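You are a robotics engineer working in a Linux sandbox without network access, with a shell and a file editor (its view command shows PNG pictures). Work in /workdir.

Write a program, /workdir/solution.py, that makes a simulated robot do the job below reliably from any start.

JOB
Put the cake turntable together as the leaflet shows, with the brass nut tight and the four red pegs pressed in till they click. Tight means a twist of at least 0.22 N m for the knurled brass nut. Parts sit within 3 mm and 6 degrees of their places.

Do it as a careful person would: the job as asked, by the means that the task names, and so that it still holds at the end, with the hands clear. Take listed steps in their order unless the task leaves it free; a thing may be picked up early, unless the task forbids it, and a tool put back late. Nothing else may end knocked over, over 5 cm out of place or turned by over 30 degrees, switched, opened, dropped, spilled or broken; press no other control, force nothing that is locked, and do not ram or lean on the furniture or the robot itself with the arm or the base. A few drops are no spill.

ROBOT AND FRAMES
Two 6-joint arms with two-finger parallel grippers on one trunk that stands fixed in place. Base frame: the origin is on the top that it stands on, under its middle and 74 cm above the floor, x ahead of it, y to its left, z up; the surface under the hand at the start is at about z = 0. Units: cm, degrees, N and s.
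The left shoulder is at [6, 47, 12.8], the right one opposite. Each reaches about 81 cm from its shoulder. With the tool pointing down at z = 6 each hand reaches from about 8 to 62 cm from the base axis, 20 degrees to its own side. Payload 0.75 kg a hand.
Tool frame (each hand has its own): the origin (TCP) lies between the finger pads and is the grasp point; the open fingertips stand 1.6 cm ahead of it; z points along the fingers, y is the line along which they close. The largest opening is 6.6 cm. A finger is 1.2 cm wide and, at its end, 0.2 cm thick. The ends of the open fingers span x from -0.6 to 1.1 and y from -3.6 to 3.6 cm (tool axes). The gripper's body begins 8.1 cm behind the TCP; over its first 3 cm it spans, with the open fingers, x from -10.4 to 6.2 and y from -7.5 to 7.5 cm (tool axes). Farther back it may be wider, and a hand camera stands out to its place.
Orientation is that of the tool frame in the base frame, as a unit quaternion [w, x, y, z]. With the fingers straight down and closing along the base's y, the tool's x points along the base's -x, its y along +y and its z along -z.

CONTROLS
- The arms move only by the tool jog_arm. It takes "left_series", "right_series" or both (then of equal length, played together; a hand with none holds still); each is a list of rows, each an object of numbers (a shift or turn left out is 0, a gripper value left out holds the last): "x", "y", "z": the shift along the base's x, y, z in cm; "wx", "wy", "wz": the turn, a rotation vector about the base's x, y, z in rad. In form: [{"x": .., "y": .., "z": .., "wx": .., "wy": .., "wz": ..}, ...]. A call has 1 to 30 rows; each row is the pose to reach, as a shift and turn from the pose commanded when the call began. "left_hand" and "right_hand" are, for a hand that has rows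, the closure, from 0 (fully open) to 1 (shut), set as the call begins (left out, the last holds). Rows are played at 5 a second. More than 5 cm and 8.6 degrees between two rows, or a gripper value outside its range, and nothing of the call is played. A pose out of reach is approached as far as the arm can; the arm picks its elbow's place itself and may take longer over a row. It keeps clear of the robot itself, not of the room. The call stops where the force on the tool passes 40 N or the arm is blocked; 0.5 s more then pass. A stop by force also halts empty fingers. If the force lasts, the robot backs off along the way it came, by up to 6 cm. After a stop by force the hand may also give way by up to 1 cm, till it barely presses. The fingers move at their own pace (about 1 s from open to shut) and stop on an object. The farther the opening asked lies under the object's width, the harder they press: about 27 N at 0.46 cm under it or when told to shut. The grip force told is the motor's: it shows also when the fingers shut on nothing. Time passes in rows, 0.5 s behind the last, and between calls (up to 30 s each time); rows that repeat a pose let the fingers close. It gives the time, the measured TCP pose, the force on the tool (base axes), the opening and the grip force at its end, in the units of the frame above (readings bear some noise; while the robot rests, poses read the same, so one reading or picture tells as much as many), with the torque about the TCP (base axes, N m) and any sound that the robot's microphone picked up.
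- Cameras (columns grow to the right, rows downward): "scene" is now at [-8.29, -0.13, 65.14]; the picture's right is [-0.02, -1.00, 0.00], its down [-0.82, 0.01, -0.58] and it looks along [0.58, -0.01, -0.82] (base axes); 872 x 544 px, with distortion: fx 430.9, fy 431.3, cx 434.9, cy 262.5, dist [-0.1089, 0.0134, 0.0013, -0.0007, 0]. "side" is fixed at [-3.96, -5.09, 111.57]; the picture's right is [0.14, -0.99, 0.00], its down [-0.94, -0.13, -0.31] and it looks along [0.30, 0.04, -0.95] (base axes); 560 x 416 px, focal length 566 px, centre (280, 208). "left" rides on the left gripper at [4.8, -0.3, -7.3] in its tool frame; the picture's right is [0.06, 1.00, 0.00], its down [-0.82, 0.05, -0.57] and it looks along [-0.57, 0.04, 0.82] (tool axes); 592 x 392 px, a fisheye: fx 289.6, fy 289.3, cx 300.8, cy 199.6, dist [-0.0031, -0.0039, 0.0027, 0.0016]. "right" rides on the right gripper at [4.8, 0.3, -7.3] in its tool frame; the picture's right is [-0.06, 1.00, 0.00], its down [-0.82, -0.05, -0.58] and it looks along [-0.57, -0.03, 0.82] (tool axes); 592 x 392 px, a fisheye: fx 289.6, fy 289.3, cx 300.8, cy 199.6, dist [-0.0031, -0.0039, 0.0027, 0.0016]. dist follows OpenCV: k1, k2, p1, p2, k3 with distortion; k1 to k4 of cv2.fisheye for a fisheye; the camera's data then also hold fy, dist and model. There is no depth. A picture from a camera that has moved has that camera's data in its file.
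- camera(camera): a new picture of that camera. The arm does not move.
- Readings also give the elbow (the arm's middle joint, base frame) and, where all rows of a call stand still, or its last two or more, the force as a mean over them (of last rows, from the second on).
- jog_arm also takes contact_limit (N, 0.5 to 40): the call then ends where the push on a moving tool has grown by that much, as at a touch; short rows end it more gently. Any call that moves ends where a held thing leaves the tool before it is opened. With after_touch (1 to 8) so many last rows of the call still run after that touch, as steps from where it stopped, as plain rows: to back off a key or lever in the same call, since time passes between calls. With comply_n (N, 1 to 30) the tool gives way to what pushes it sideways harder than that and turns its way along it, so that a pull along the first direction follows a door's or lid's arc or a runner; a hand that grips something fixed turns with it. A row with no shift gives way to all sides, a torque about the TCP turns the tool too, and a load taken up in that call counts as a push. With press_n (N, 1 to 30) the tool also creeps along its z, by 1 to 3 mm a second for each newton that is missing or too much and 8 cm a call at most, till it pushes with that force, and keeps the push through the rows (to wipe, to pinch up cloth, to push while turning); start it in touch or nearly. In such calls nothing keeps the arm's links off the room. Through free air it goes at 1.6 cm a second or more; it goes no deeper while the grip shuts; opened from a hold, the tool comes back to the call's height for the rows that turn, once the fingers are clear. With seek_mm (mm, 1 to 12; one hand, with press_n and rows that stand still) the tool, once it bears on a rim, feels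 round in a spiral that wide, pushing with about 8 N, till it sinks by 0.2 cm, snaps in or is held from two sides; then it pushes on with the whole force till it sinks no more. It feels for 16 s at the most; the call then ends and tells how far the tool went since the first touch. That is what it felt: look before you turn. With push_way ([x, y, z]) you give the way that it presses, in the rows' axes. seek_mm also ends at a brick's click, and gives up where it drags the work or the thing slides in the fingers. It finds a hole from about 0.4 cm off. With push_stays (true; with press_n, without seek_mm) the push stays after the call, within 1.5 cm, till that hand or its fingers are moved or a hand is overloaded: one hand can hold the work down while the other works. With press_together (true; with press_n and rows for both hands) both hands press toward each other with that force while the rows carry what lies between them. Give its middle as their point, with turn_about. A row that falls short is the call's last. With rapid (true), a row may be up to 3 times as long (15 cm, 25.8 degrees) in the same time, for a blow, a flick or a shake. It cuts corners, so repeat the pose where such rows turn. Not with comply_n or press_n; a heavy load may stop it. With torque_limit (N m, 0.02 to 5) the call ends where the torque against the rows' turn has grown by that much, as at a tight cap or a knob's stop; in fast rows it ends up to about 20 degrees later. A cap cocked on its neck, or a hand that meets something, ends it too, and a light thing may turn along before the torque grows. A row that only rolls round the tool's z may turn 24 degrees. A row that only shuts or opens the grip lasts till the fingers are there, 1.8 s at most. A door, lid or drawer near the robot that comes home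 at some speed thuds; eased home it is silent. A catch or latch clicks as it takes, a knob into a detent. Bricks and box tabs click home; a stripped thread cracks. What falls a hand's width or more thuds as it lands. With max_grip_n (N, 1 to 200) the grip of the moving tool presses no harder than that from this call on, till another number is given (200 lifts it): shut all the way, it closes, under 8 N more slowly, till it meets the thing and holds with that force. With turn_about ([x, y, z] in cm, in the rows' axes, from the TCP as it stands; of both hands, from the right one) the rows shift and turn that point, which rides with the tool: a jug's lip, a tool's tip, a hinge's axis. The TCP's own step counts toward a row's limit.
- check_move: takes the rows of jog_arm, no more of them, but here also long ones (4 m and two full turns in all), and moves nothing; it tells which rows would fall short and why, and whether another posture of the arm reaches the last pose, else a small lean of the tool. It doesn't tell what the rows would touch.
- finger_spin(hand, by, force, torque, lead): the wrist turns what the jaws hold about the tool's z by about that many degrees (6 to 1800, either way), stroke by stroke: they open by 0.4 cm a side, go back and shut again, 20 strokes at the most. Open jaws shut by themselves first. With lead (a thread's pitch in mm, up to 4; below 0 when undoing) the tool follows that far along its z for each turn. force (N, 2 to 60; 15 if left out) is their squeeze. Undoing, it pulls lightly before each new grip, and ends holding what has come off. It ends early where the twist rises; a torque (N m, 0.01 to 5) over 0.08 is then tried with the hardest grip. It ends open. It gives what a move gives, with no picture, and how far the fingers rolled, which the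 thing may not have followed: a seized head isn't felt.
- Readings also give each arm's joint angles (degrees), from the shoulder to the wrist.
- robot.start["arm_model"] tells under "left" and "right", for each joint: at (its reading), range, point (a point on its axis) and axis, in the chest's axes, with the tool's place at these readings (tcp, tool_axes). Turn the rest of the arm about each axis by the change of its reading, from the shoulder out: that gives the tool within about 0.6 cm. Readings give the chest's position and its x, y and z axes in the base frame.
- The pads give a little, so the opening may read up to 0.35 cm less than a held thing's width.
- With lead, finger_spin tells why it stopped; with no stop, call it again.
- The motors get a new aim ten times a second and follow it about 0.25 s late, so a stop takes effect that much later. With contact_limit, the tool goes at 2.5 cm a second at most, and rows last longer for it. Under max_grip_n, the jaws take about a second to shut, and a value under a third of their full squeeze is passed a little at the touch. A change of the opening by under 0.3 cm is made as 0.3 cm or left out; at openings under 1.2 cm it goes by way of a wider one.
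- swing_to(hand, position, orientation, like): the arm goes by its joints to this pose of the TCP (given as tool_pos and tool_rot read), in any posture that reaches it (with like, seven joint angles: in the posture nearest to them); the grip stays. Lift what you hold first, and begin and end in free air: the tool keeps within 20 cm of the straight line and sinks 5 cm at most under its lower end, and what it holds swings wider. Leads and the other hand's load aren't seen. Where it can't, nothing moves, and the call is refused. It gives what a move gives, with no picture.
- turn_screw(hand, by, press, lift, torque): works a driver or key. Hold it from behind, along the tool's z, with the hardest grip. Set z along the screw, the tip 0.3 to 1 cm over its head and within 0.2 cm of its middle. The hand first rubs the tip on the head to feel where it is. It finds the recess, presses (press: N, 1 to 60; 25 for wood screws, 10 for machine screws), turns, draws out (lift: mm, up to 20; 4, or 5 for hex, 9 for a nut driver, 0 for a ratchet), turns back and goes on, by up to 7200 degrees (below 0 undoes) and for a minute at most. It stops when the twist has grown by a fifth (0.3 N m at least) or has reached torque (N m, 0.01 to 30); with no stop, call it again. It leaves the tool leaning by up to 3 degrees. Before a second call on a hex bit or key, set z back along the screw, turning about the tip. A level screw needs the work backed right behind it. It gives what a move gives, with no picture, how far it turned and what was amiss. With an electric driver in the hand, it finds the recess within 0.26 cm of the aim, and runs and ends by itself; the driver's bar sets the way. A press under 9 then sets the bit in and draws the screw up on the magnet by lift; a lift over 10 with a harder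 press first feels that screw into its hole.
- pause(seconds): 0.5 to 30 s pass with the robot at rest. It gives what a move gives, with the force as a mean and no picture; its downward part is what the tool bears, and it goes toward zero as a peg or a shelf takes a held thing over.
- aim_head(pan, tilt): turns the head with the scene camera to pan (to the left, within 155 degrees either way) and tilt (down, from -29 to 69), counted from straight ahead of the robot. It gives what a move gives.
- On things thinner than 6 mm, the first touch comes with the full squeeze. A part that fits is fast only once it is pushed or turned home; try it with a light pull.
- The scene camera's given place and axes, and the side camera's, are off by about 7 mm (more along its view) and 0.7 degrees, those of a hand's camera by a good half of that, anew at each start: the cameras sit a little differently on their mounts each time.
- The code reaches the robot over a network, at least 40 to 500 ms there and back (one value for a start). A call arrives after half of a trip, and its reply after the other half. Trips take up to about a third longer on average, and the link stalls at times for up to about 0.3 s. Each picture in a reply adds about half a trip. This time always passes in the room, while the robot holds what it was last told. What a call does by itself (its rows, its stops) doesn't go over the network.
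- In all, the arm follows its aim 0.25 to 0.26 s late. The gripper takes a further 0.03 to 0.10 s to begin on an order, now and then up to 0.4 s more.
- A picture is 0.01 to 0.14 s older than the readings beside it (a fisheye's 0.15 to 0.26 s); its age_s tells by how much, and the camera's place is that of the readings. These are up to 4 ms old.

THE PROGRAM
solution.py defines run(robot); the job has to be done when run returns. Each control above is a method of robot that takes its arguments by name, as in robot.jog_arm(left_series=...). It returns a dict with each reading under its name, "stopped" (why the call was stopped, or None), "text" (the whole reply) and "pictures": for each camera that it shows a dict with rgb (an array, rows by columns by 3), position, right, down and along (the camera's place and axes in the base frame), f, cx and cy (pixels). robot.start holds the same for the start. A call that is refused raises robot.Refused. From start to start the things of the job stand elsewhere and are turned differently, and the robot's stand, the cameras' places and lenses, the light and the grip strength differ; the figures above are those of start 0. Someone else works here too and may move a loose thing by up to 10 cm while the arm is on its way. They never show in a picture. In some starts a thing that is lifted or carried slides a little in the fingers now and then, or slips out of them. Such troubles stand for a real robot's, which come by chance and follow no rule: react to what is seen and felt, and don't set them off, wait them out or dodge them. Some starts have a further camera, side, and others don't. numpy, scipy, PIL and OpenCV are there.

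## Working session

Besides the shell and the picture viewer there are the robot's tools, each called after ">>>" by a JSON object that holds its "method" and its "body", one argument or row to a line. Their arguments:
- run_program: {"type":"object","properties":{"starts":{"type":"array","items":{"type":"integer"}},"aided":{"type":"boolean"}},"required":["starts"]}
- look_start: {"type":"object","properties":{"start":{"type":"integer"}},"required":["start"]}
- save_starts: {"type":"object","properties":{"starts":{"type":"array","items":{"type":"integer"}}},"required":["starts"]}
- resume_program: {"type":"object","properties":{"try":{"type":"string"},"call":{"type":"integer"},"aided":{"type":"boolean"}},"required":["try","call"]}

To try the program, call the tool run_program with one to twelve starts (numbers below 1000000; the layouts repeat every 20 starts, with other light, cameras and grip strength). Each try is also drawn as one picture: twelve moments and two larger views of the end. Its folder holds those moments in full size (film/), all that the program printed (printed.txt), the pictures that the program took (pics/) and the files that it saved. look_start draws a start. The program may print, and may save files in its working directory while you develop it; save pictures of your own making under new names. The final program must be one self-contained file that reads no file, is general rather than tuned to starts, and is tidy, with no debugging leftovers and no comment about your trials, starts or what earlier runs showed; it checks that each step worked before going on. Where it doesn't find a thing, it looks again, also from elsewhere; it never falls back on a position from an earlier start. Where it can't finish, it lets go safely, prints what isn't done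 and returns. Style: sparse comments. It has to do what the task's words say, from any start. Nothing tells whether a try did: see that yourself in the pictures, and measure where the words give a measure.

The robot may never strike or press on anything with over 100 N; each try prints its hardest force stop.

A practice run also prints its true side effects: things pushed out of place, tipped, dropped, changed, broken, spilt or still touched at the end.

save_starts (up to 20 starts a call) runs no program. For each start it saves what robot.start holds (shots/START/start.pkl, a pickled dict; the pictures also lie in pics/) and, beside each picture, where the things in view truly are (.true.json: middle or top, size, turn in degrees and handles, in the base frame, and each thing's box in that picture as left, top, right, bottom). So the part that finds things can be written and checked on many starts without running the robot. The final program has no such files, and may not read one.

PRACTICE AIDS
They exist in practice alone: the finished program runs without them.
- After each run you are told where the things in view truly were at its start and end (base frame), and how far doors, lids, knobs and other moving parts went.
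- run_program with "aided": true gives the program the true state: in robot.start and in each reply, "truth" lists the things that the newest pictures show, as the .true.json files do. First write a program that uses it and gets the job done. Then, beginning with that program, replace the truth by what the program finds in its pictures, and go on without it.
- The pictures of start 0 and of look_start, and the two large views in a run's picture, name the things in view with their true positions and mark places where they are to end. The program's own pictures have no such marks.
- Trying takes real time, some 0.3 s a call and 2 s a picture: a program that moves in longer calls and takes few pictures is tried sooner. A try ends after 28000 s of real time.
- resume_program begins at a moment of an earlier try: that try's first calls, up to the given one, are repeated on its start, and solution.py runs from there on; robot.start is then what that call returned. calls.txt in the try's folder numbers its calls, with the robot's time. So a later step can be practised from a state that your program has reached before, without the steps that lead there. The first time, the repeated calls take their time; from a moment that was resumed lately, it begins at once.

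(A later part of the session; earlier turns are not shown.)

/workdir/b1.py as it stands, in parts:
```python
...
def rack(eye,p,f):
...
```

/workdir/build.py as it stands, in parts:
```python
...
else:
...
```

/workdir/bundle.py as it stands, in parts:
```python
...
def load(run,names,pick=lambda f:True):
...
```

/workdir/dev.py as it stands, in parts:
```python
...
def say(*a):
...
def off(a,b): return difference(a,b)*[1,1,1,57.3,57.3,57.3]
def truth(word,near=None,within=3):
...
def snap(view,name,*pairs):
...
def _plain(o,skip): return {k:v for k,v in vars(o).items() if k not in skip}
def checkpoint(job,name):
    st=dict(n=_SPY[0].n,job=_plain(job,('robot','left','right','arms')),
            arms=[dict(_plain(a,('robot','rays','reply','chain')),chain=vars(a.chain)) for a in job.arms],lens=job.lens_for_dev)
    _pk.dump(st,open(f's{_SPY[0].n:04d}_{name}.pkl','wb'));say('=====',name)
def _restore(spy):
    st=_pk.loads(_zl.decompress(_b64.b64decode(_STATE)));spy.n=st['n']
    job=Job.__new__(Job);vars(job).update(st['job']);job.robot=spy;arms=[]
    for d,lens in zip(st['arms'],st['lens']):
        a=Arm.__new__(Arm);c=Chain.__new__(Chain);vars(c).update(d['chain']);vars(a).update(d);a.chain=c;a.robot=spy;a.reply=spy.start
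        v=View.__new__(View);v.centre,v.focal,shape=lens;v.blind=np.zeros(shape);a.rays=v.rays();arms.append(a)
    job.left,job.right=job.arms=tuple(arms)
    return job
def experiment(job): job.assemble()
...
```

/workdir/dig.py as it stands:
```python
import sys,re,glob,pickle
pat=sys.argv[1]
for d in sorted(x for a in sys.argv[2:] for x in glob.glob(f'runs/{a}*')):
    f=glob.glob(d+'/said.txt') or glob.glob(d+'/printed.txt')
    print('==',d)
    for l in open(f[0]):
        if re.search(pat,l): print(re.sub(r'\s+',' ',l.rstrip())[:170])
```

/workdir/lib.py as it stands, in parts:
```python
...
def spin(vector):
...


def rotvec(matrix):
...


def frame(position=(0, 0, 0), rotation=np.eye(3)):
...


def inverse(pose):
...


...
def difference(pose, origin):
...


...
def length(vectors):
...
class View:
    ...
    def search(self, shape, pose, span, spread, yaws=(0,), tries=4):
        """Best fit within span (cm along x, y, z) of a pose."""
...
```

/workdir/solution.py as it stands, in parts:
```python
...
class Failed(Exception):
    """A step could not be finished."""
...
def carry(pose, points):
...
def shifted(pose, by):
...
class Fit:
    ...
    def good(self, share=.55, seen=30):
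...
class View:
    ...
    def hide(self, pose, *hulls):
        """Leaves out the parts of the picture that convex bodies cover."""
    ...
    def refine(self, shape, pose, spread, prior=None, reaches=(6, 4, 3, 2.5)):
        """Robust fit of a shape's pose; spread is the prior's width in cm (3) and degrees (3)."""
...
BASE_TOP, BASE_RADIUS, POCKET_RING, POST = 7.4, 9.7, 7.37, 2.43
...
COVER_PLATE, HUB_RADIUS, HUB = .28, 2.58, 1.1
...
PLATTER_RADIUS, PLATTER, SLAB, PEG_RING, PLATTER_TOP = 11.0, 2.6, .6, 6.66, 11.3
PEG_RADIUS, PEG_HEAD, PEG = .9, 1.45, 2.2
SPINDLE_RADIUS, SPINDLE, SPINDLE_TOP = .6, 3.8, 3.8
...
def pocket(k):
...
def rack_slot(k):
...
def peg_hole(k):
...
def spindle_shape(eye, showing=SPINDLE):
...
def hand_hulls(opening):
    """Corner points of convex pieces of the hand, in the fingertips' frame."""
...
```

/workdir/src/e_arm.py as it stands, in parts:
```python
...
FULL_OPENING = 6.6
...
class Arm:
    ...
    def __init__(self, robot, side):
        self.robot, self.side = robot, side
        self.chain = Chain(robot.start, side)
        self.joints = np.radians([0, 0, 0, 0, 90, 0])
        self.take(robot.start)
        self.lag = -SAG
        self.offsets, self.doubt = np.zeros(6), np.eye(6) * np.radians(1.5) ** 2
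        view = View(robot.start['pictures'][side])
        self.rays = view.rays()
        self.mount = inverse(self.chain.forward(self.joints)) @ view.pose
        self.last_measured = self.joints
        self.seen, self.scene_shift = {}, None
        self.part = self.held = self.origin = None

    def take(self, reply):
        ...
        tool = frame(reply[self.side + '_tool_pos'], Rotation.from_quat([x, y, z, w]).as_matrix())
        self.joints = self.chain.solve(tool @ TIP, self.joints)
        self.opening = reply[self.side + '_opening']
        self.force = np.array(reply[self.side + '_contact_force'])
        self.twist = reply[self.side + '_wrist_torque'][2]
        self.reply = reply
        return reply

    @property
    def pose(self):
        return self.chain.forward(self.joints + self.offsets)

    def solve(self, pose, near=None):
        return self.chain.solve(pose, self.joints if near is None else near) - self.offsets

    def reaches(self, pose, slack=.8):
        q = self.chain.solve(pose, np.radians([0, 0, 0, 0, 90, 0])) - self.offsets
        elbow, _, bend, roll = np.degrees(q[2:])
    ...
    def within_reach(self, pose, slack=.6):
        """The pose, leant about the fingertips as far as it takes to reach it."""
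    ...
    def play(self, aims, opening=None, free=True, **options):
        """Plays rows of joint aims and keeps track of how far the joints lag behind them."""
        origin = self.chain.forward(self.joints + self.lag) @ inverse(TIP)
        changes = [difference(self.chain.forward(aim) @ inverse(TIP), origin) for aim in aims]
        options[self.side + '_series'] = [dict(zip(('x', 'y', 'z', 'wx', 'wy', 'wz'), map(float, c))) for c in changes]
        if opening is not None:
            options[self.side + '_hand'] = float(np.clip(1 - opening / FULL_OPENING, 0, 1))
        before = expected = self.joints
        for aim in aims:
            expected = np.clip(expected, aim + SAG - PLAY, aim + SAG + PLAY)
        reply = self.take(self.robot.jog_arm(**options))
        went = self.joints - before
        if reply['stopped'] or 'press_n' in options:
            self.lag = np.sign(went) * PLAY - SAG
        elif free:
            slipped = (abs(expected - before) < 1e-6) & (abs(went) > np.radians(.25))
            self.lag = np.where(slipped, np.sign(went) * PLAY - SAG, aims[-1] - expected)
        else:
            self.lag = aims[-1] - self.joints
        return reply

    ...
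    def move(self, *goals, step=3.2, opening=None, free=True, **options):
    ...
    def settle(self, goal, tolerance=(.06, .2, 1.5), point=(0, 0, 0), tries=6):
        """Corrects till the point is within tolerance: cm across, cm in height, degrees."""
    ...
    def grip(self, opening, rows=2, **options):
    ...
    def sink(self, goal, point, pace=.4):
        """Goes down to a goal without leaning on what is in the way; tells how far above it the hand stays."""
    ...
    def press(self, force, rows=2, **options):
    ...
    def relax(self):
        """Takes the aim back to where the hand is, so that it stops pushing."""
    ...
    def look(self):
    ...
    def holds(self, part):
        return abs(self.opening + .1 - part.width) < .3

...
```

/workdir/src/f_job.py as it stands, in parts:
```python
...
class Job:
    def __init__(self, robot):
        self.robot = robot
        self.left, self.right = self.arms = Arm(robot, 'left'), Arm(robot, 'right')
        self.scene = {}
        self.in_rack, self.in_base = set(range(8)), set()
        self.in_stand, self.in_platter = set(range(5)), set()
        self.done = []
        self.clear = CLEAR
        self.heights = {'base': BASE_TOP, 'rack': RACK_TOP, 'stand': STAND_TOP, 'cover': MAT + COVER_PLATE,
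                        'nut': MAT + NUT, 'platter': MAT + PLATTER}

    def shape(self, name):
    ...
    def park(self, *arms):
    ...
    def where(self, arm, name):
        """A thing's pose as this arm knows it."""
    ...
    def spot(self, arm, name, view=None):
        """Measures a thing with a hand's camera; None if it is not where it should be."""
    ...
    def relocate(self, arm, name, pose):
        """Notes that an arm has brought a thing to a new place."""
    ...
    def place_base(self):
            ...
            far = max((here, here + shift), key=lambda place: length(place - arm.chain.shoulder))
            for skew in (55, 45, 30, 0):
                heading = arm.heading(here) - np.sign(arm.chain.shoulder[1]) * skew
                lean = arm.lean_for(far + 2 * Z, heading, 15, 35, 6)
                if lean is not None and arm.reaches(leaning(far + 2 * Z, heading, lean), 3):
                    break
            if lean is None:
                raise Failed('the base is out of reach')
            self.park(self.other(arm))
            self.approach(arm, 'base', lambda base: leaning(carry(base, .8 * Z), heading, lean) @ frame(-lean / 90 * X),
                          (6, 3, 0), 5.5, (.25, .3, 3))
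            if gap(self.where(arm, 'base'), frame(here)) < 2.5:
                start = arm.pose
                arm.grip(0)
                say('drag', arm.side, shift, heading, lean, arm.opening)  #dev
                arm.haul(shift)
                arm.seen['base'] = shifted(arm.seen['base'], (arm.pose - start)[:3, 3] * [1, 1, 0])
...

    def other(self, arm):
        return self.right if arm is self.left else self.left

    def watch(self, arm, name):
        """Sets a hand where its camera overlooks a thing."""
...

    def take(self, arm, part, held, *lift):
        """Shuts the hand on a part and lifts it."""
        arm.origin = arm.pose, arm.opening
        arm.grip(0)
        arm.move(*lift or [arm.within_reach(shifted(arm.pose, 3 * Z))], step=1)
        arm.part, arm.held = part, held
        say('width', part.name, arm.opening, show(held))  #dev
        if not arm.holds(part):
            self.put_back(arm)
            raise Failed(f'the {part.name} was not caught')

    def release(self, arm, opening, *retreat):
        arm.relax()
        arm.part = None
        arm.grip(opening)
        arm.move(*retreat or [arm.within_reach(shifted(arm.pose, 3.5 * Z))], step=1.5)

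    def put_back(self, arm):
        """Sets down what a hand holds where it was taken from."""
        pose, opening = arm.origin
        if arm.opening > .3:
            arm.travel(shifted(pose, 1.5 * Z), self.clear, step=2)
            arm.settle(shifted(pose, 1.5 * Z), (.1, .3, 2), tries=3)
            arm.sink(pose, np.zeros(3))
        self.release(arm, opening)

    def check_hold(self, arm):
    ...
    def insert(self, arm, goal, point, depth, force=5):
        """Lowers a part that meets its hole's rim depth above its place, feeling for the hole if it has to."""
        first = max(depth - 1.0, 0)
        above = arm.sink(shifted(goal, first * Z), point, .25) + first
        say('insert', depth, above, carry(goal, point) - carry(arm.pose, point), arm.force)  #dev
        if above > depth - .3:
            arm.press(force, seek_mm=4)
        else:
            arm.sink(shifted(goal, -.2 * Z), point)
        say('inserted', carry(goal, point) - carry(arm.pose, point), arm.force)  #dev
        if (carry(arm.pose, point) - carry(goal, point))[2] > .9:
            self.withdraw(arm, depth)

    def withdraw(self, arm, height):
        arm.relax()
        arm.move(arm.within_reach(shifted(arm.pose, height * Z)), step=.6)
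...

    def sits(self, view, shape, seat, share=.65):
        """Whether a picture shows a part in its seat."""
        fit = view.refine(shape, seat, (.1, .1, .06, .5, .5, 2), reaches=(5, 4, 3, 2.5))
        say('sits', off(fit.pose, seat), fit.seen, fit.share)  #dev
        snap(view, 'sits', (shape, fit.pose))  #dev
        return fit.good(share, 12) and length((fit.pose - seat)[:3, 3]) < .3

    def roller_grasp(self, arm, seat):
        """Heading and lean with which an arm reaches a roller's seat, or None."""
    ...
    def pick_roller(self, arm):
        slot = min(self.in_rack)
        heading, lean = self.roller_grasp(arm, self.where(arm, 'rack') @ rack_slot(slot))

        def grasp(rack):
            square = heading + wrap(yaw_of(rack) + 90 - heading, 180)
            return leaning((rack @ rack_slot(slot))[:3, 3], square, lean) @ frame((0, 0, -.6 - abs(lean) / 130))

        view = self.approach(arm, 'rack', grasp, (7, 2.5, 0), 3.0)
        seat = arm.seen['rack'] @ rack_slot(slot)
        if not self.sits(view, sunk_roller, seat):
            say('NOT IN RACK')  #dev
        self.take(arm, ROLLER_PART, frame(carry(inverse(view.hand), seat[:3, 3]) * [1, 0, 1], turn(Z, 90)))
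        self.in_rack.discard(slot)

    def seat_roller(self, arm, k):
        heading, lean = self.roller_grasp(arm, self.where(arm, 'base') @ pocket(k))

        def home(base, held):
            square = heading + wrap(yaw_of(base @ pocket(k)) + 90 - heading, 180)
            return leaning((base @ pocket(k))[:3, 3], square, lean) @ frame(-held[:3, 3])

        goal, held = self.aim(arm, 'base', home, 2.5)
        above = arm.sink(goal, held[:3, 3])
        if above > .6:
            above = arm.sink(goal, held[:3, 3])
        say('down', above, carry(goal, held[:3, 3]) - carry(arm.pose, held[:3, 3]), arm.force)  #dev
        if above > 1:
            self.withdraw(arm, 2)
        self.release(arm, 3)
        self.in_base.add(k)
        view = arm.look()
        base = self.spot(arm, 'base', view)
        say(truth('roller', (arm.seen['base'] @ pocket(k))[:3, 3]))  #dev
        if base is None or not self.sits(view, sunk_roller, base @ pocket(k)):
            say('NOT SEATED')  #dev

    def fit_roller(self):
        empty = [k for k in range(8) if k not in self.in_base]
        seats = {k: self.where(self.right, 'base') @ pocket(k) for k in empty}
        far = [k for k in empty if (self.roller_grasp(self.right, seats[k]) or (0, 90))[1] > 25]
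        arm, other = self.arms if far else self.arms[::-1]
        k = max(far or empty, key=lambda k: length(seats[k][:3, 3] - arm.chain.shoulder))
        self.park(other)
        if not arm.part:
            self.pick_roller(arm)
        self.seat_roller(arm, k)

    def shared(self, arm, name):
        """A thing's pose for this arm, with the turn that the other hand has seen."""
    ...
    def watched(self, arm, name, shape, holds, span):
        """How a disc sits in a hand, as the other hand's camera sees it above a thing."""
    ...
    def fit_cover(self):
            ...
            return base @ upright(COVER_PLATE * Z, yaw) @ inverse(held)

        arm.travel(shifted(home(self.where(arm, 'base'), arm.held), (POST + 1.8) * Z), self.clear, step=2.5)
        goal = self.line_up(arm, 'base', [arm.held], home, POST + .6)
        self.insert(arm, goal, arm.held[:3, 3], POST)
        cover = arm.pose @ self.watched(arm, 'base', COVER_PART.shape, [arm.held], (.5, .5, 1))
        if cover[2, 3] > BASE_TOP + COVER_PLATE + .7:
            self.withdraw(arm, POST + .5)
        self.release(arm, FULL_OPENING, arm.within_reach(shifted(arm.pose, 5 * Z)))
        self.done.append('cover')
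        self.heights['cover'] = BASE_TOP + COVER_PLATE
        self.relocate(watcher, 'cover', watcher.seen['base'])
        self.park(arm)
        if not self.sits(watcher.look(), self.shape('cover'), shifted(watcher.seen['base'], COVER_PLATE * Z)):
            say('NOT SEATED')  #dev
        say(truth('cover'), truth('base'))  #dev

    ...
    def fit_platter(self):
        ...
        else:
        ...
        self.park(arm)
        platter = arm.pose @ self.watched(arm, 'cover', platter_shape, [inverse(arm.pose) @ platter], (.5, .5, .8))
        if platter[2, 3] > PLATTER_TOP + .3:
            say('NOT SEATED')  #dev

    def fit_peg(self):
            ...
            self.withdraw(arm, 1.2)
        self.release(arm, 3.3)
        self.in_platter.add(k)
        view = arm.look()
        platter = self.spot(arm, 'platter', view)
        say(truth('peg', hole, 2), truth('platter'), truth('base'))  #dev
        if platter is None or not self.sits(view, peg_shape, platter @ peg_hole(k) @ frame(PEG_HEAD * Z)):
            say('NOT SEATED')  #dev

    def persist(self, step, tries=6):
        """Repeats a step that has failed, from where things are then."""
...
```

```bash
cd /workdir && cat > an4.py <<'E'
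import pickle,numpy as np,glob,json,sys
from lib import *
from scipy.optimize import least_squares
np.set_printoptions(precision=3,suppress=True,linewidth=200)
for d in sys.argv[1:]:
  d='runs/'+d
  L=pickle.load(open(d+'/log.pkl','rb'))
  js=sorted(glob.glob(d+'/pics/*.json'));js=[j for j in js if 'true' not in j and not j.split('/')[-1].startswith('000')]
  cams=[i for i,l in enumerate(L) if l['name']=='camera']
  for side in('left','right'):
    rows=[]
    for i,j in zip(cams,js):
        if L[i]['kw']['camera']!=side: continue
        k=i-1
        while side+'_tool_pos' not in L[k]['r']: k-=1
        r=L[k]['r'];w,x,y,z=r[side+'_tool_rot'];T=frame(r[side+'_tool_pos'],Rotation.from_quat([x,y,z,w]).as_matrix())
        c=json.load(open(j));C=frame(c['position'],spin(rotvec(np.array([c[a] for a in('right','down','along')]).T)))
        rows.append((L[i]['n'],T,C,side+'_series' in L[k]['kw']))
    M0=inverse(rows[0][1])@rows[0][2]
    def res(p):
        M=M0@frame(p[:3],spin(p[3:6]));W=frame(p[6:9],spin(p[9:12]))
        return np.array([difference(C,W@T@M)*[1,1,1,15,15,15] for n,T,C,o in rows])
    s=least_squares(lambda p:res(p).ravel(),np.zeros(12),loss='soft_l1',f_scale=.02)
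    e=res(s.x);own=np.array([r[3] for r in rows])
    M=M0@frame(s.x[:3],spin(s.x[3:6]))
    print(d,side,len(rows),'M',M[:3,3],'W',s.x[6:9],np.degrees(s.x[9:]),'own',np.percentile(length(e[own,:3]),[50,90,100]),'idle',np.percentile(length(e[~own,:3]),[50,100]) if (~own).any() else '')
print(L[cams[5]]['r'].keys())
E
python3 an4.py 021_start20 021_start22 021_start28 023_start24 023_start25; cat start0/pics/000_left.json
```

```text
{"position": [22.65, 8.38, 35.07], "right": [-0.0555, 0.9984, 0.012], "down": [0.8212, 0.0388, 0.5692], "along": [0.5679, 0.0415, -0.8221], "f": 289.6, "cx": 300.8, "cy": 199.6, "fy": 289.3, "dist": [-0.0031, -0.0039, 0.0027, 0.0016], "model": "fisheye", "age_s": 0.171}Traceback (most recent call last):
  File "/workdir/an4.py", line 2, in <module>
    from lib import *
  File "/workdir/lib.py", line 1231
    self.take(arm, ROLLER_PART, frame(carry(inverse(view.hand), seat[:3, 3]) * [1, 0, 1], turn(Z, 90)))
    ^^^^
IndentationError: expected an indented block after 'if' statement on line 1230
```

```bash
cd /workdir && cat src/a_geometry.py src/b_vision.py src/c_shapes.py src/d_survey.py src/e_arm.py | grep -v '#dev$' > lib.py && python3 an4.py 021_start20 021_start22 021_start28 023_start24 023_start25; wc -l lib.py
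```

```text
runs/021_start20 left 69 M [ 4.775 -0.291 -7.293] W [ 0.083  0.116 -0.067] [ 0.031 -0.003  0.004] own [0.031 0.049 0.136] idle [0.037 0.049]
runs/021_start20 right 47 M [ 4.773  0.282 -7.282] W [ 0.082  0.004 -0.057] [ 0.045  0.004 -0.003] own [0.028 0.054 0.063] idle [0.011 0.02 ]
runs/021_start22 left 75 M [ 4.773 -0.291 -7.301] W [-0.038  0.08  -0.051] [-0.007 -0.011 -0.004] own [0.045 0.084 0.147] idle [0.038 0.044]
runs/021_start22 right 41 M [ 4.792  0.271 -7.255] W [ 0.034  0.08  -0.013] [ 0.033 -0.016 -0.026] own [0.046 0.126 0.184] idle [0.012 0.026]
runs/021_start28 left 72 M [ 4.774 -0.29  -7.316] W [-0.053 -0.071 -0.071] [ 0.02   0.011 -0.009] own [0.034 0.065 0.301] idle [0.041 0.055]
runs/021_start28 right 40 M [ 4.775  0.284 -7.29 ] W [-0.084  0.01  -0.046] [0.032 0.031 0.01 ] own [0.035 0.077 0.18 ] idle [0.029 0.032]
runs/023_start24 left 49 M [ 4.778 -0.289 -7.284] W [ 0.109 -0.007 -0.05 ] [-0.062 -0.044 -0.002] own [0.038 0.079 0.136] idle [0.041 0.06 ]
runs/023_start24 right 46 M [ 4.768  0.284 -7.28 ] W [ 0.042 -0.064 -0.084] [-0.036 -0.043 -0.005] own [0.037 0.068 0.088] idle [0.01  0.027]
runs/023_start25 left 51 M [ 4.783 -0.292 -7.305] W [-0.    -0.141 -0.073] [ 0.009 -0.009  0.014] own [0.035 0.069 0.18 ] idle [0.025 0.061]
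runs/023_start25 right 47 M [ 4.794  0.292 -7.265] W [-0.085 -0.022 -0.043] [ 0.032  0.004 -0.009] own [0.031 0.051 0.102] idle [0.026 0.03 ]
dict_keys(['stopped', 'text', 'taken', 'truth'])
931 lib.py
```

```bash
cd /workdir && python3 dig.py 'drag|scene (base|cover|rack|nut|stand|platter)' 023_start27 023_start24 | head -30; for d in runs/023*; do echo $d $(grep -m1 -B3 '===== fit_roller' $d/said.txt | grep -o '\(left\|right\) base \[[^]]*\]' | tail -1) $(grep -c 'drag' $d/said.txt); done
```

```text
== runs/023_start24
[6 8s] scene base [42.39 3.23 7.22] rv[ 0.4 0.2 -0.3] 380 0.96
[6 8s] scene rack [ 24.75 -20.23 3.84] rv[-0. -0.2 -0.5] 308 0.94
[6 8s] scene stand [24.23 27.42 3.27] rv[ 0.7 -0.2 -0. ] 318 0.95
[6 8s] scene cover [ 42.28 -26.85 1.42] rv[0.5 0.3 9.8] 270 1.0
[6 8s] scene nut [25.41 8.85 2.65] rv[ 0. -0. -0.] 98 0.95
[6 8s] scene platter [41.63 33.44 4.05] rv[ 0.4 0.2 -0.4] 186 1.0
[15 22s] drag left [-2.67 3.31 -0. ] -106.07 35 2.68
== runs/023_start27
[6 8s] scene base [42.24 3.54 7.15] rv[ 0.3 -0.1 0.5] 380 0.98
[6 8s] scene rack [ 24.91 -20.14 3.79] rv[-0.1 -0.3 0.3] 309 0.91
[6 8s] scene stand [23.75 27.45 3.11] rv[ 0.4 -0.2 0.6] 318 0.95
[6 8s] scene cover [ 42.54 -26.54 1.45] rv[ 0.3 0. 10.5] 270 0.99
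[6 8s] scene nut [25.08 8.9 2.76] rv[-0. -0. 0.] 98 0.99
[6 8s] scene platter [41.11 33.74 3.85] rv[ 0.2 -0. 0.6] 186 1.0
[15 21s] drag left [-3.34 2.62 -0. ] -105.09 35 2.7
runs/023_start23 left base [35.83 2.06 7.42] 0
runs/023_start24 left base [40.65 5.52 7.4 ] 1
runs/023_start25 left base [40.85 5.79 7.39] 1
runs/023_start26 left base [36.97 2.15 7.39] 0
runs/023_start27 left base [40.94 5.73 7.4 ] 1
runs/023_start30 left base [39.97 4.76 7.4 ] 1
runs/023_start31 left base [40.26 5.89 7.38] 1
runs/023_start32 left base [39.95 5.18 7.39] 1
runs/023_start33 left base [40.4 5.61 7.39] 1
runs/023_start34 left base [38.86 4.66 7.4 ] 1
runs/023_start36 left base [36.79 2.31 7.39] 0
runs/023_start38 left base [36.47 2.64 7.38] 0
```

```bash
cd /workdir && python3 dig.py 'TROUBLE|NOT |LOST|Error' 023 | cut -c1-110 | head -70
```

```text
== runs/023_start23
[217 312s] NOT SEATED
[321 484s] TROUBLE the spindle did not go in
_pickle.PicklingError: Can't pickle <class '<run_path>.Part'>: import of module '<run_path>' failed
== runs/023_start24
[233 340s] NOT SEATED
[374 571s] TROUBLE the platter did not go in
_pickle.PicklingError: Can't pickle <class '<run_path>.Part'>: import of module '<run_path>' failed
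== runs/023_start25
[248 348s] NOT SEATED
[358 515s] NOT SEATED
[396 571s] TROUBLE the platter did not go in
_pickle.PicklingError: Can't pickle <class '<run_path>.Part'>: import of module '<run_path>' failed
== runs/023_start26
[231 296s] TROUBLE the cover did not go in
[232 298s] LOST cover 4.75
== runs/023_start27
TypeError: cannot unpack non-iterable NoneType object
== runs/023_start30
[223 323s] NOT SEATED
[313 490s] TROUBLE the spindle did not go in
_pickle.PicklingError: Can't pickle <class '<run_path>.Part'>: import of module '<run_path>' failed
== runs/023_start31
[259 319s] NOT SEATED
[402 531s] TROUBLE the platter did not go in
_pickle.PicklingError: Can't pickle <class '<run_path>.Part'>: import of module '<run_path>' failed
== runs/023_start32
[239 347s] NOT SEATED
[380 574s] TROUBLE the platter did not go in
_pickle.PicklingError: Can't pickle <class '<run_path>.Part'>: import of module '<run_path>' failed
== runs/023_start33
[242 312s] NOT SEATED
[373 520s] TROUBLE the platter did not go in
_pickle.PicklingError: Can't pickle <class '<run_path>.Part'>: import of module '<run_path>' failed
== runs/023_start34
[235 318s] NOT SEATED
[376 546s] TROUBLE the platter did not go in
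_pickle.PicklingError: Can't pickle <class '<run_path>.Part'>: import of module '<run_path>' failed
== runs/023_start36
[222 288s] NOT SEATED
[370 514s] TROUBLE the platter did not go in
_pickle.PicklingError: Can't pickle <class '<run_path>.Part'>: import of module '<run_path>' failed
== runs/023_start38
[237 337s] NOT SEATED
[385 577s] TROUBLE the platter did not go in
_pickle.PicklingError: Can't pickle <class '<run_path>.Part'>: import of module '<run_path>' failed
```

```bash
cd /workdir && python3 - <<'E'
import glob,re,numpy as np
np.set_printoptions(precision=2,suppress=True,linewidth=200)
from collections import defaultdict
D=defaultdict(list)
for f in sorted(glob.glob('runs/023*/said.txt')):
    step=None;k=0
    for l in open(f):
        m=re.search(r'===== (\w+)',l)
        if m: step=m[1];k=0
        m=re.search(r'sits \[([^]]*)\] (\d+) ([\d.]+)',l)
        if m:
            v=np.array(m[1].split(),float);D[step,k].append([np.linalg.norm(v[:3]),int(m[2]),float(m[3])]);k+=1
for k,v in D.items():
    v=np.array(v);print(k,len(v),'min',v.min(0),'med',np.median(v,0),'max',v.max(0))
print(np.array(D['fit_spindle',0]).T)
E
python3 dig.py 'insert|seek|sits|spindle' 023_start25 | tail -12
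```

```text
('fit_roller', 0) 92 min [ 0.   32.    0.84] med [ 0.03 48.    0.98] max [ 0.1 58.   1. ]
('fit_roller', 1) 92 min [ 0.02 34.    0.69] med [ 0.06 50.    0.97] max [ 0.11 52.    1.  ]
('fit_cover', 0) 10 min [  0.13 337.     0.19] med [  0.48 342.     0.85] max [  0.56 342.     0.92]
('fit_spindle', 0) 8 min [ 0.01 28.    0.62] med [ 0.04 29.    0.76] max [ 0.07 29.    0.86]
[[ 0.05  0.06  0.06  0.07  0.03  0.01  0.02  0.02]
 [29.   29.   29.   28.   29.   29.   28.   29.  ]
 [ 0.76  0.62  0.76  0.79  0.76  0.86  0.71  0.83]]
[174 238s] sits [ 0. -0.03 0.01 0. 0. 0.04] 48 0.98
[198 268s] sits [ 0.01 -0.02 0. 0.01 0. 0.28] 34 0.88
[204 276s] sits [ 0. -0.05 0.01 0. -0.02 0.13] 48 0.98
[218 296s] sits [-0.04 -0.06 0.03 0.07 -0.05 -0.4 ] 48 1.0
[241 330s] insert 2.43 2.4 [-0. 0.12 -2.4 ] [ 9.9 14.3 6.1]
[242 339s] inserted [ 0.11 -0.35 0.09] [4.8 8.7 3.4]
[248 348s] sits [-0.19 0.37 -0.23 0.57 0.25 0.41] 342 0.74
[326 473s] ===== fit_spindle
[341 493s] width spindle 1.09 [ 0.03 0. -0.64] rv[ -66.2 -150.5 11. ]
[353 508s] insert 2.43 1.88 [-0.06 0. -1.88] [ 8.7 -9.2 2.2]
[354 510s] inserted [-0.12 0.04 -0.26] [ 10.6 -11.5 2.2]
[358 515s] sits [ 0.04 0.04 -0.01 0.01 -0.01 -0. ] 29 0.62
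```

```bash
cd /workdir && python3 - <<'E'
import re
def sub(f,a,b,n=1):
    s=open(f).read(); assert s.count(a)>=1,(f,a); assert n==0 or s.count(a)==n,(a,s.count(a)); open(f,'w').write(s.replace(a,b))
A,J='src/e_arm.py','src/f_job.py'
sub(A,"        self.part = self.held = self.origin = None\n","        self.partner = self.part = self.held = self.origin = None\n")
sub(A,"""        went = self.joints - before
""","""        went = self.joints - before
        self.partner.creep(reply)
""")
sub(A,"""    @property
    def pose(self):""","""    def creep(self, reply):
        \"\"\"Follows an idle arm, whose joints go on creeping toward their aim.\"\"\"
        aim = self.joints + self.lag
        self.take(reply)
        self.lag = aim - self.joints

    @property
    def pose(self):""")
sub(A,"return abs(self.opening + .1 - part.width) < .3","return -.25 - .06 * part.width < self.opening + .1 - part.width < .3")
sub(J,"        self.scene = {}\n","        self.left.partner, self.right.partner = self.right, self.left\n        self.scene = {}\n")
s=open(J).read()
s=s.replace("""    def other(self, arm):
        return self.right if arm is self.left else self.left

""","").replace("self.other(arm)","arm.partner");open(J,'w').write(s)
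sub(J,"""            arm.press(force, seek_mm=4)
        else:
            arm.sink(shifted(goal, -.2 * Z), point)
        say('inserted', carry(goal, point) - carry(arm.pose, point), arm.force)  #dev
        if (carry(arm.pose, point) - carry(goal, point))[2] > .9:
            self.withdraw(arm, depth)
""","""            arm.press(force, seek_mm=4)
            goal = shifted(goal, (carry(arm.pose, point) - carry(goal, point)) * [1, 1, 0])
            above = (carry(arm.pose, point) - carry(goal, point))[2]
        if .2 < above < depth - .3:
            above = arm.sink(shifted(goal, -.2 * Z), point) - .2
        say('inserted', carry(goal, point) - carry(arm.pose, point), arm.force)  #dev
        if above > depth - .8:
            self.withdraw(arm, depth)
""")
sub(J,"""    def sits(self, view, shape, seat, share=.65):
        \"\"\"Whether a picture shows a part in its seat.\"\"\"
        fit = view.refine(shape, seat, (.1, .1, .06, .5, .5, 2), reaches=(5, 4, 3, 2.5))
        say('sits', off(fit.pose, seat), fit.seen, fit.share)  #dev
        snap(view, 'sits', (shape, fit.pose))  #dev
        return fit.good(share, 12) and length((fit.pose - seat)[:3, 3]) < .3
""","""    def sits(self, view, shape, seat):
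        \"\"\"Whether a picture shows a part in its seat.\"\"\"
        fit = view.refine(shape, seat, (.1, .1, .06, .5, .5, 2), reaches=(5, 4, 3, 2.5))
        say('sits', off(fit.pose, seat), fit.seen, fit.share)  #dev
        snap(view, 'sits', (shape, fit.pose))  #dev
        return fit.good(.55, 12) and length((fit.pose - seat)[:3, 3]) < .3

    def deliver(self, arm, opening, name, shape, seat):
        \"\"\"Lets a part go and looks whether it is in its seat on a thing; if not, takes it up again.\"\"\"
        part, origin, pose = arm.part, arm.origin, arm.pose
        self.release(arm, opening)
        for _ in range(2):
            view = arm.look()
            found = self.spot(arm, name, view)
            if found is not None and self.sits(view, shape, found @ seat):
                return
            arm.move(arm.within_reach(shifted(arm.pose, 1.5 * Z)), step=1)
        arm.move(pose, step=1)
        arm.settle(pose, (.15, .2, 2), tries=3)
        self.take(arm, part, arm.held, origin=origin)
        raise Failed(f'the {part.name} was not in its seat')
""")
sub(J,"""    def take(self, arm, part, held, *lift):
        \"\"\"Shuts the hand on a part and lifts it.\"\"\"
        arm.origin = arm.pose, arm.opening
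""","""    def take(self, arm, part, held, *lift, origin=None):
        \"\"\"Shuts the hand on a part and lifts it.\"\"\"
        arm.origin = arm.pose, arm.opening
""")
sub(J,"""            raise Failed(f'the {part.name} was not caught')
""","""            raise Failed(f'the {part.name} was not caught')
        arm.origin = origin or arm.origin
""")
sub(J,"""        self.release(arm, 3)
        self.in_base.add(k)
        view = arm.look()
        base = self.spot(arm, 'base', view)
        say(truth('roller', (arm.seen['base'] @ pocket(k))[:3, 3]))  #dev
        if base is None or not self.sits(view, sunk_roller, base @ pocket(k)):
            say('NOT SEATED')  #dev
""","""        self.in_base.add(k)
        try:
            self.deliver(arm, 3, 'base', sunk_roller, pocket(k))
        except Failed:
            self.in_base.discard(k)
            raise
        say(truth('roller', (arm.seen['base'] @ pocket(k))[:3, 3]))  #dev
""")
sub(J,"""        if not self.sits(view, sunk_roller, seat):
            say('NOT IN RACK')  #dev
""","""        self.sits(view, sunk_roller, seat) or say('NOT IN RACK')  #dev
""")
sub(J,"""        empty = [k for k in range(8) if k not in self.in_base]
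        seats = {k: self.where(self.right, 'base') @ pocket(k) for k in empty}
        far = [k for k in empty if (self.roller_grasp(self.right, seats[k]) or (0, 90))[1] > 25]
        arm, other = self.arms if far else self.arms[::-1]
        k = max(far or empty, key=lambda k: length(seats[k][:3, 3] - arm.chain.shoulder))
        self.park(other)
""","""        \"\"\"The left arm fills the pockets that lie far from the right one, as long as it reaches the rack.\"\"\"
        left, right = self.arms
        seats = {k: self.where(right, 'base') @ pocket(k) for k in range(8) if k not in self.in_base}
        order = sorted(seats, key=lambda k: -length(seats[k][:3, 3] - right.chain.shoulder))
        at_hand = bool(left.part) + sum(bool(self.roller_grasp(left, self.where(left, 'rack') @ rack_slot(k))) for k in self.in_rack)
        far = [k for k in order[:at_hand] if (self.roller_grasp(right, seats[k]) or (0, 90))[1] > 25]
        arm = left if left.part or far and not right.part else right
        choice = [k for k in (far[::-1] if arm is left else []) + order if self.roller_grasp(arm, seats[k])]
        if not choice:
            raise Failed('the pockets are out of reach')
        k = choice[0]
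        self.park(arm.partner)
""")
sub(J,"""        self.release(arm, FULL_OPENING, arm.within_reach(shifted(arm.pose, 5 * Z)))
        self.done.append('cover')
        self.heights['cover'] = BASE_TOP + COVER_PLATE
        self.relocate(watcher, 'cover', watcher.seen['base'])
        self.park(arm)
        if not self.sits(watcher.look(), self.shape('cover'), shifted(watcher.seen['base'], COVER_PLATE * Z)):
            say('NOT SEATED')  #dev
""","""        arm.relax()
        arm.grip(FULL_OPENING)
        view = watcher.look()
        view.hide(watcher.seen['base'] @ inverse(self.shared(arm, 'base')) @ arm.pose, *hand_hulls(arm.opening))
        if not self.sits(view, covered_shape, shifted(watcher.seen['base'], COVER_PLATE * Z)):
            arm.grip(0)
            self.withdraw(arm, POST + .5)
        self.release(arm, FULL_OPENING, arm.within_reach(shifted(arm.pose, 5 * Z)))
        self.done.append('cover')
        self.heights['cover'] = BASE_TOP + COVER_PLATE
        self.relocate(watcher, 'cover', watcher.seen['base'])
        self.park(arm)
        self.sits(watcher.look(), self.shape('cover'), shifted(watcher.seen['base'], COVER_PLATE * Z)) or say('NOT SEATED')  #dev
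""")
sub(J,"""        self.release(arm, 3)
        self.done.append('spindle')
        view = arm.look()
        cover = self.spot(arm, 'cover', view)
        say(truth('spindle'), truth('base'))  #dev
        if cover is None or not self.sits(view, lambda eye: spindle_shape(eye, SPINDLE_TOP - POST - .2), cover @ frame(top)):
            say('NOT SEATED')  #dev
""","""        self.deliver(arm, 3, 'cover', lambda eye: spindle_shape(eye, SPINDLE_TOP - POST - .2), frame(top))
        self.done.append('spindle')
        say(truth('spindle'), truth('base'))  #dev
""")
sub(J,"""        platter = arm.pose @ self.watched(arm, 'cover', platter_shape, [inverse(arm.pose) @ platter], (.5, .5, .8))
        if platter[2, 3] > PLATTER_TOP + .3:
            say('NOT SEATED')  #dev
""","""        platter = arm.pose @ self.watched(arm, 'cover', platter_shape, [inverse(arm.pose) @ platter], (.5, .5, .8))
        platter[2, 3] > PLATTER_TOP + .3 and say('NOT SEATED')  #dev
""")
sub(J,"""        self.release(arm, 3.3)
        self.in_platter.add(k)
        view = arm.look()
        platter = self.spot(arm, 'platter', view)
        say(truth('peg', hole, 2), truth('platter'), truth('base'))  #dev
        if platter is None or not self.sits(view, peg_shape, platter @ peg_hole(k) @ frame(PEG_HEAD * Z)):
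            say('NOT SEATED')  #dev
""","""        self.in_platter.add(k)
        self.release(arm, 3.3)
        view = arm.look()
        platter = self.spot(arm, 'platter', view)
        say(truth('peg', hole, 2), truth('platter'), truth('base'))  #dev
        if platter is None or not self.sits(view, peg_shape, platter @ peg_hole(k) @ frame(PEG_HEAD * Z)):
            raise Failed('a peg did not stay in its hole')
""")
D='dev.py'
sub(D,"arms=[dict(_plain(a,('robot','rays','reply','chain')),chain=vars(a.chain)) for a in job.arms]","arms=[dict(_plain(a,('robot','rays','reply','chain','partner')),chain=vars(a.chain),part=a.part and a.part.name) for a in job.arms]")
sub(D,"a.chain=c;a.robot=spy;","a.chain=c;a.part=a.part and globals()[a.part.upper()+'_PART'];a.robot=spy;")
sub(D,"job.left,job.right=job.arms=tuple(arms)\n","job.left,job.right=job.arms=tuple(arms);job.left.partner,job.right.partner=job.right,job.left\n")
E
python3 build.py dev && python3 -c "import lib" && python3 -m py_compile solution.py && echo ok
```

```text
ok
```

>>> {"method": "run_program", "body": {
  "starts": [27,24],
  "aided": true
}}

```text
start 27: the program ran to its end; ended at 724 s after 504 calls; force stops 0; side effects: none; picture: runs/024_start27/film.png
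truly, at the start (base frame, cm): turntable base middle [42.2, 3.0, 5.7], turned -90.0 degrees; roller middle [25.0, -4.0, 3.5], turned 0.0 degrees; roller middle [25.0, -8.7, 3.5], turned 0.0 degrees; roller middle [25.0, -13.4, 3.5], turned 0.0 degrees; roller middle [25.0, -18.1, 3.5], turned 0.0 degrees; roller middle [25.0, -22.8, 3.5], turned 0.0 degrees; roller middle [25.0, -27.5, 3.5], turned 0.0 degrees; roller middle [25.0, -32.2, 3.5], turned 0.0 degrees; roller middle [25.0, -36.9, 3.5], turned 0.0 degrees; roller cover middle [42.4, -27.0, 2.1], turned -80.0 degrees; steel spindle middle [24.2, 17.8, 3.7], turned -90.0 degrees; turntable platter middle [41.4, 33.0, 2.7], turned -90.0 degrees; knurled brass nut middle [25.4, 8.5, 2.0], turned -90.0 degrees; stop peg middle [24.2, 36.2, 3.4], turned -90.0 degrees; stop peg middle [24.2, 31.6, 3.4], turned -90.0 degrees; stop peg middle [24.2, 27.0, 3.4], turned -90.0 degrees
truly, at the end (base frame, cm): turntable base middle [40.2, 6.6, 5.7], turned -75.0 degrees; roller middle [38.3, 13.6, 7.1], turned 105.0 degrees; roller middle [47.2, 8.6, 7.1], turned 15.0 degrees; roller middle [43.8, 12.9, 7.1], turned 61.0 degrees; roller middle [46.6, 3.0, 7.1], turned -30.0 degrees; roller middle [34.0, 10.2, 7.1], turned -30.0 degrees; roller middle [42.2, -0.5, 7.1], turned -75.0 degrees; roller middle [33.1, 4.7, 7.1], turned 15.0 degrees; roller middle [36.5, 0.2, 7.1], turned -120.0 degrees; roller cover middle [40.2, 6.7, 8.1], turned -28.0 degrees; steel spindle middle [40.2, 6.6, 9.3], turned -92.0 degrees; turntable platter middle [40.3, 6.6, 9.9], turned -68.0 degrees; knurled brass nut middle [40.2, 6.6, 9.4], turned 80.0 degrees; stop peg middle [42.8, 12.7, 11.6], turned -79.0 degrees; stop peg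 middle [34.2, 9.2, 11.6], turned -96.0 degrees; stop peg middle [37.8, 0.5, 11.6], turned -100.0 degrees
[484] TROUBLE the peg did not go in

start 24: the program ran to its end; ended at 786 s after 531 calls; force stops 0; side effects: none; picture: runs/024_start24/film.png
truly, at the start (base frame, cm): turntable base middle [41.7, 2.1, 5.7], turned -91.0 degrees; roller middle [24.4, -4.7, 3.5], turned -1.0 degrees; roller middle [24.3, -9.4, 3.5], turned -1.0 degrees; roller middle [24.3, -14.1, 3.5], turned -1.0 degrees; roller middle [24.2, -18.8, 3.5], turned -1.0 degrees; roller middle [24.2, -23.5, 3.5], turned -1.0 degrees; roller middle [24.1, -28.2, 3.5], turned -1.0 degrees; roller middle [24.0, -32.9, 3.5], turned -1.0 degrees; roller middle [24.0, -37.6, 3.5], turned -1.0 degrees; roller cover middle [41.5, -27.9, 2.1], turned -81.0 degrees; steel spindle middle [23.9, 17.1, 3.7], turned -91.0 degrees; turntable platter middle [41.2, 32.1, 2.7], turned -91.0 degrees; knurled brass nut middle [24.9, 7.8, 2.0], turned -91.0 degrees; stop peg middle [24.1, 35.5, 3.4], turned -91.0 degrees; stop peg middle [24.0, 30.9, 3.4], turned -91.0 degrees; stop peg middle [24.0, 26.3, 3.4], turned -91.0 degrees
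truly, at the end (base frame, cm): turntable base middle [39.8, 5.5, 5.7], turned -78.0 degrees; roller middle [47.0, 7.0, 7.1], turned 12.0 degrees; roller middle [38.3, 12.6, 7.1], turned 102.0 degrees; roller middle [43.8, 11.7, 7.1], turned 57.0 degrees; roller middle [33.7, 9.5, 7.1], turned -33.0 degrees; roller middle [45.9, 1.5, 7.1], turned -33.0 degrees; roller middle [32.5, 4.0, 7.1], turned 12.0 degrees; roller middle [41.2, -1.7, 7.1], turned -79.0 degrees; roller middle [35.8, -0.5, 7.1], turned 57.0 degrees; roller cover middle [39.8, 5.5, 8.1], turned -34.0 degrees; steel spindle middle [39.8, 5.5, 9.3], turned -85.0 degrees; turntable platter middle [39.9, 5.4, 9.9], turned -79.0 degrees; knurled brass nut middle [39.8, 5.5, 9.4], turned -120.0 degrees; stop peg middle [43.5, 10.9, 11.6], turned -85.0 degrees; stop peg middle [34.4, 9.1, 11.6], turned -94.0 degrees; stop peg middle [36.2, 0.0, 11.6], turned -103.0 degrees
[418] TROUBLE the peg did not go in
[458] TROUBLE the peg did not go in
```

View /workdir/runs/024_start27/film.png

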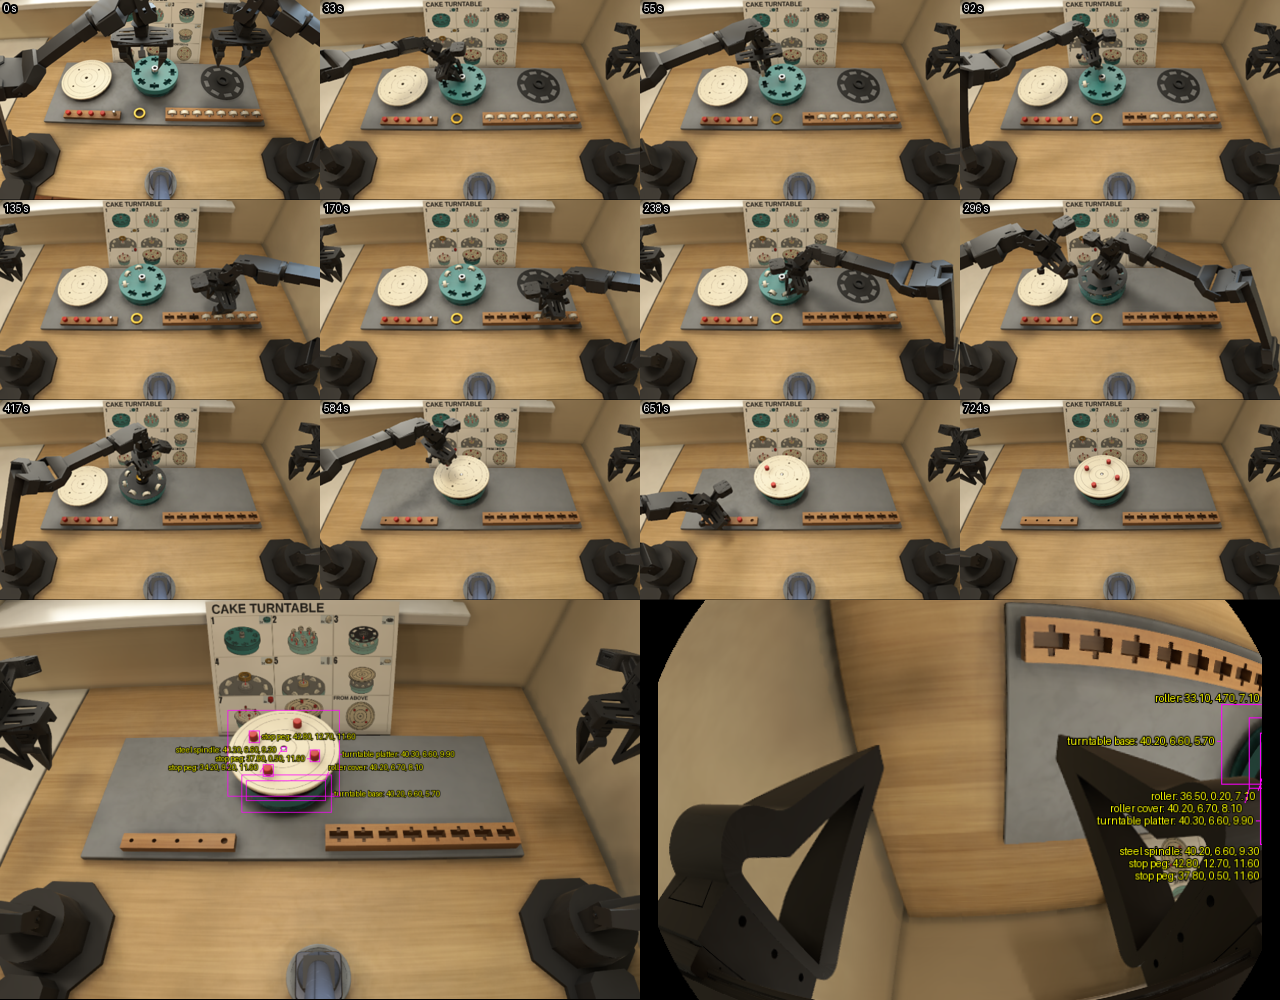

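```bash
cd /workdir && python3 dig.py 'peg|press|sunk|sits|to go|settled|snap' 024_start24 | sed -n '/===== fit_peg/,$p' | cut -c1-150 | grep -v 'held\|width' | head -90
```

```text
[397 608s] ===== fit_peg
[409 629s] to go [ 0.3 0.21 -1.64]
[410 630s] settled [-0.01 0.02 -1.23]
[411 630s] to go [-0.01 0.04 -1.25]
[414 634s] settled [-0. 0.02 -1.11]
[415 636s] sunk [ 0.13 -0.04 -0.61] [ 8.9 -7.4 3.6]
[416 638s] press 12 [-0.16 0.2 -0.62] [ 4.5 -4.3 11.9]
[418 640s] TROUBLE the peg did not go in
[419 641s] ===== fit_peg
[420 641s] to go [ 0.28 -0.16 -1.07]
[425 647s] settled [ 0.01 0.04 -0.97]
[426 647s] to go [-0.13 0.2 -1. ]
[430 652s] settled [-0.01 -0.02 -1.09]
[431 654s] sunk [-0.04 0.01 -0.6 ] [-6.7 6.2 1.2]
[432 655s] press 12 [-0.42 0.34 -0.33] [ 1.5 -1.2 11.5]
 # 433 jog_arm ['heard: snap']
[433 657s] press 16 [-0.55 0.46 0.1 ] [ 3.3 -2.9 16. ]
[437 661s] sits [ 0.03 -0.09 -0.08 -0.07 -0.03 -0. ] 54 0.96
[437 661s] ===== fit_peg
[447 677s] to go [ 0.26 0.27 -2.07]
[449 679s] settled [-0.02 -0.01 -1.19]
[450 679s] to go [-0.02 -0.07 -1.22]
[454 684s] settled [ 0.01 0.02 -1.05]
[455 686s] sunk [-0.05 0.15 -0.69] [ 5.3 -5.8 4.6]
[456 687s] press 12 [-0.1 0.33 -0.68] [ 0.5 -0.9 14. ]
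[458 689s] TROUBLE the peg did not go in
[459 691s] ===== fit_peg
[461 692s] to go [-0.29 -0.33 -1.88]
[466 698s] settled [-0.07 0.02 -0.71]
[467 698s] to go [-0.05 -0.02 -0.76]
[471 702s] settled [ 0.08 0. -0.94]
[472 704s] sunk [-0.09 0.04 -0.66] [ 6.1 -6.3 4.1]
[473 706s] press 12 [-0.18 0.21 -0.28] [ 0.6 -0.3 12.5]
 # 474 jog_arm ['heard: snap']
[474 708s] press 16 [-0.21 0.32 0.06] [-1.8 1.7 17.9]
[478 711s] sits [ 0.02 -0.02 -0.03 -0.06 0.01 -0. ] 54 1.0
[478 711s] ===== fit_peg
[488 727s] to go [ 0.16 0.2 -1.6 ]
[493 733s] settled [-0.08 -0.04 -0.85]
[494 733s] to go [-0.02 -0.12 -0.86]
[496 735s] settled [ 0.01 0.03 -1.17]
[497 737s] sunk [-0.02 0.1 -0.65] [ 7.9 -12.3 2.4]
[498 739s] press 12 [-0.29 0.29 -0.4 ] [ 3.8 -6.1 10.4]
 # 499 jog_arm ['heard: snap']
[499 741s] press 16 [-0.44 0.4 -0.04] [ 1.7 -4.2 10.6]
[503 744s] sits [ 0.02 -0.06 -0.06 -0.07 0.02 -0. ] 54 1.0
[503 744s] ===== fit_peg
[514 762s] to go [-0.05 -0.19 -2.37]
[519 768s] settled [ 0.04 0.03 -0.81]
[520 768s] to go [ 0.08 -0.05 -0.8 ]
[523 772s] settled [-0.03 0.02 -0.89]
[524 774s] sunk [-0.08 -0.03 -0.61] [ 10.7 -11.5 4.4]
[525 775s] press 12 [-0.11 0.05 -0.39] [ 4.3 -5.2 10.9]
 # 526 jog_arm ['heard: snap']
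[526 777s] press 16 [-0.15 0.12 -0.04] [-0.2 0.1 12.4]
[530 781s] sits [ 0.07 -0.05 -0.06 -0.06 -0.01 0. ] 54 1.0
```

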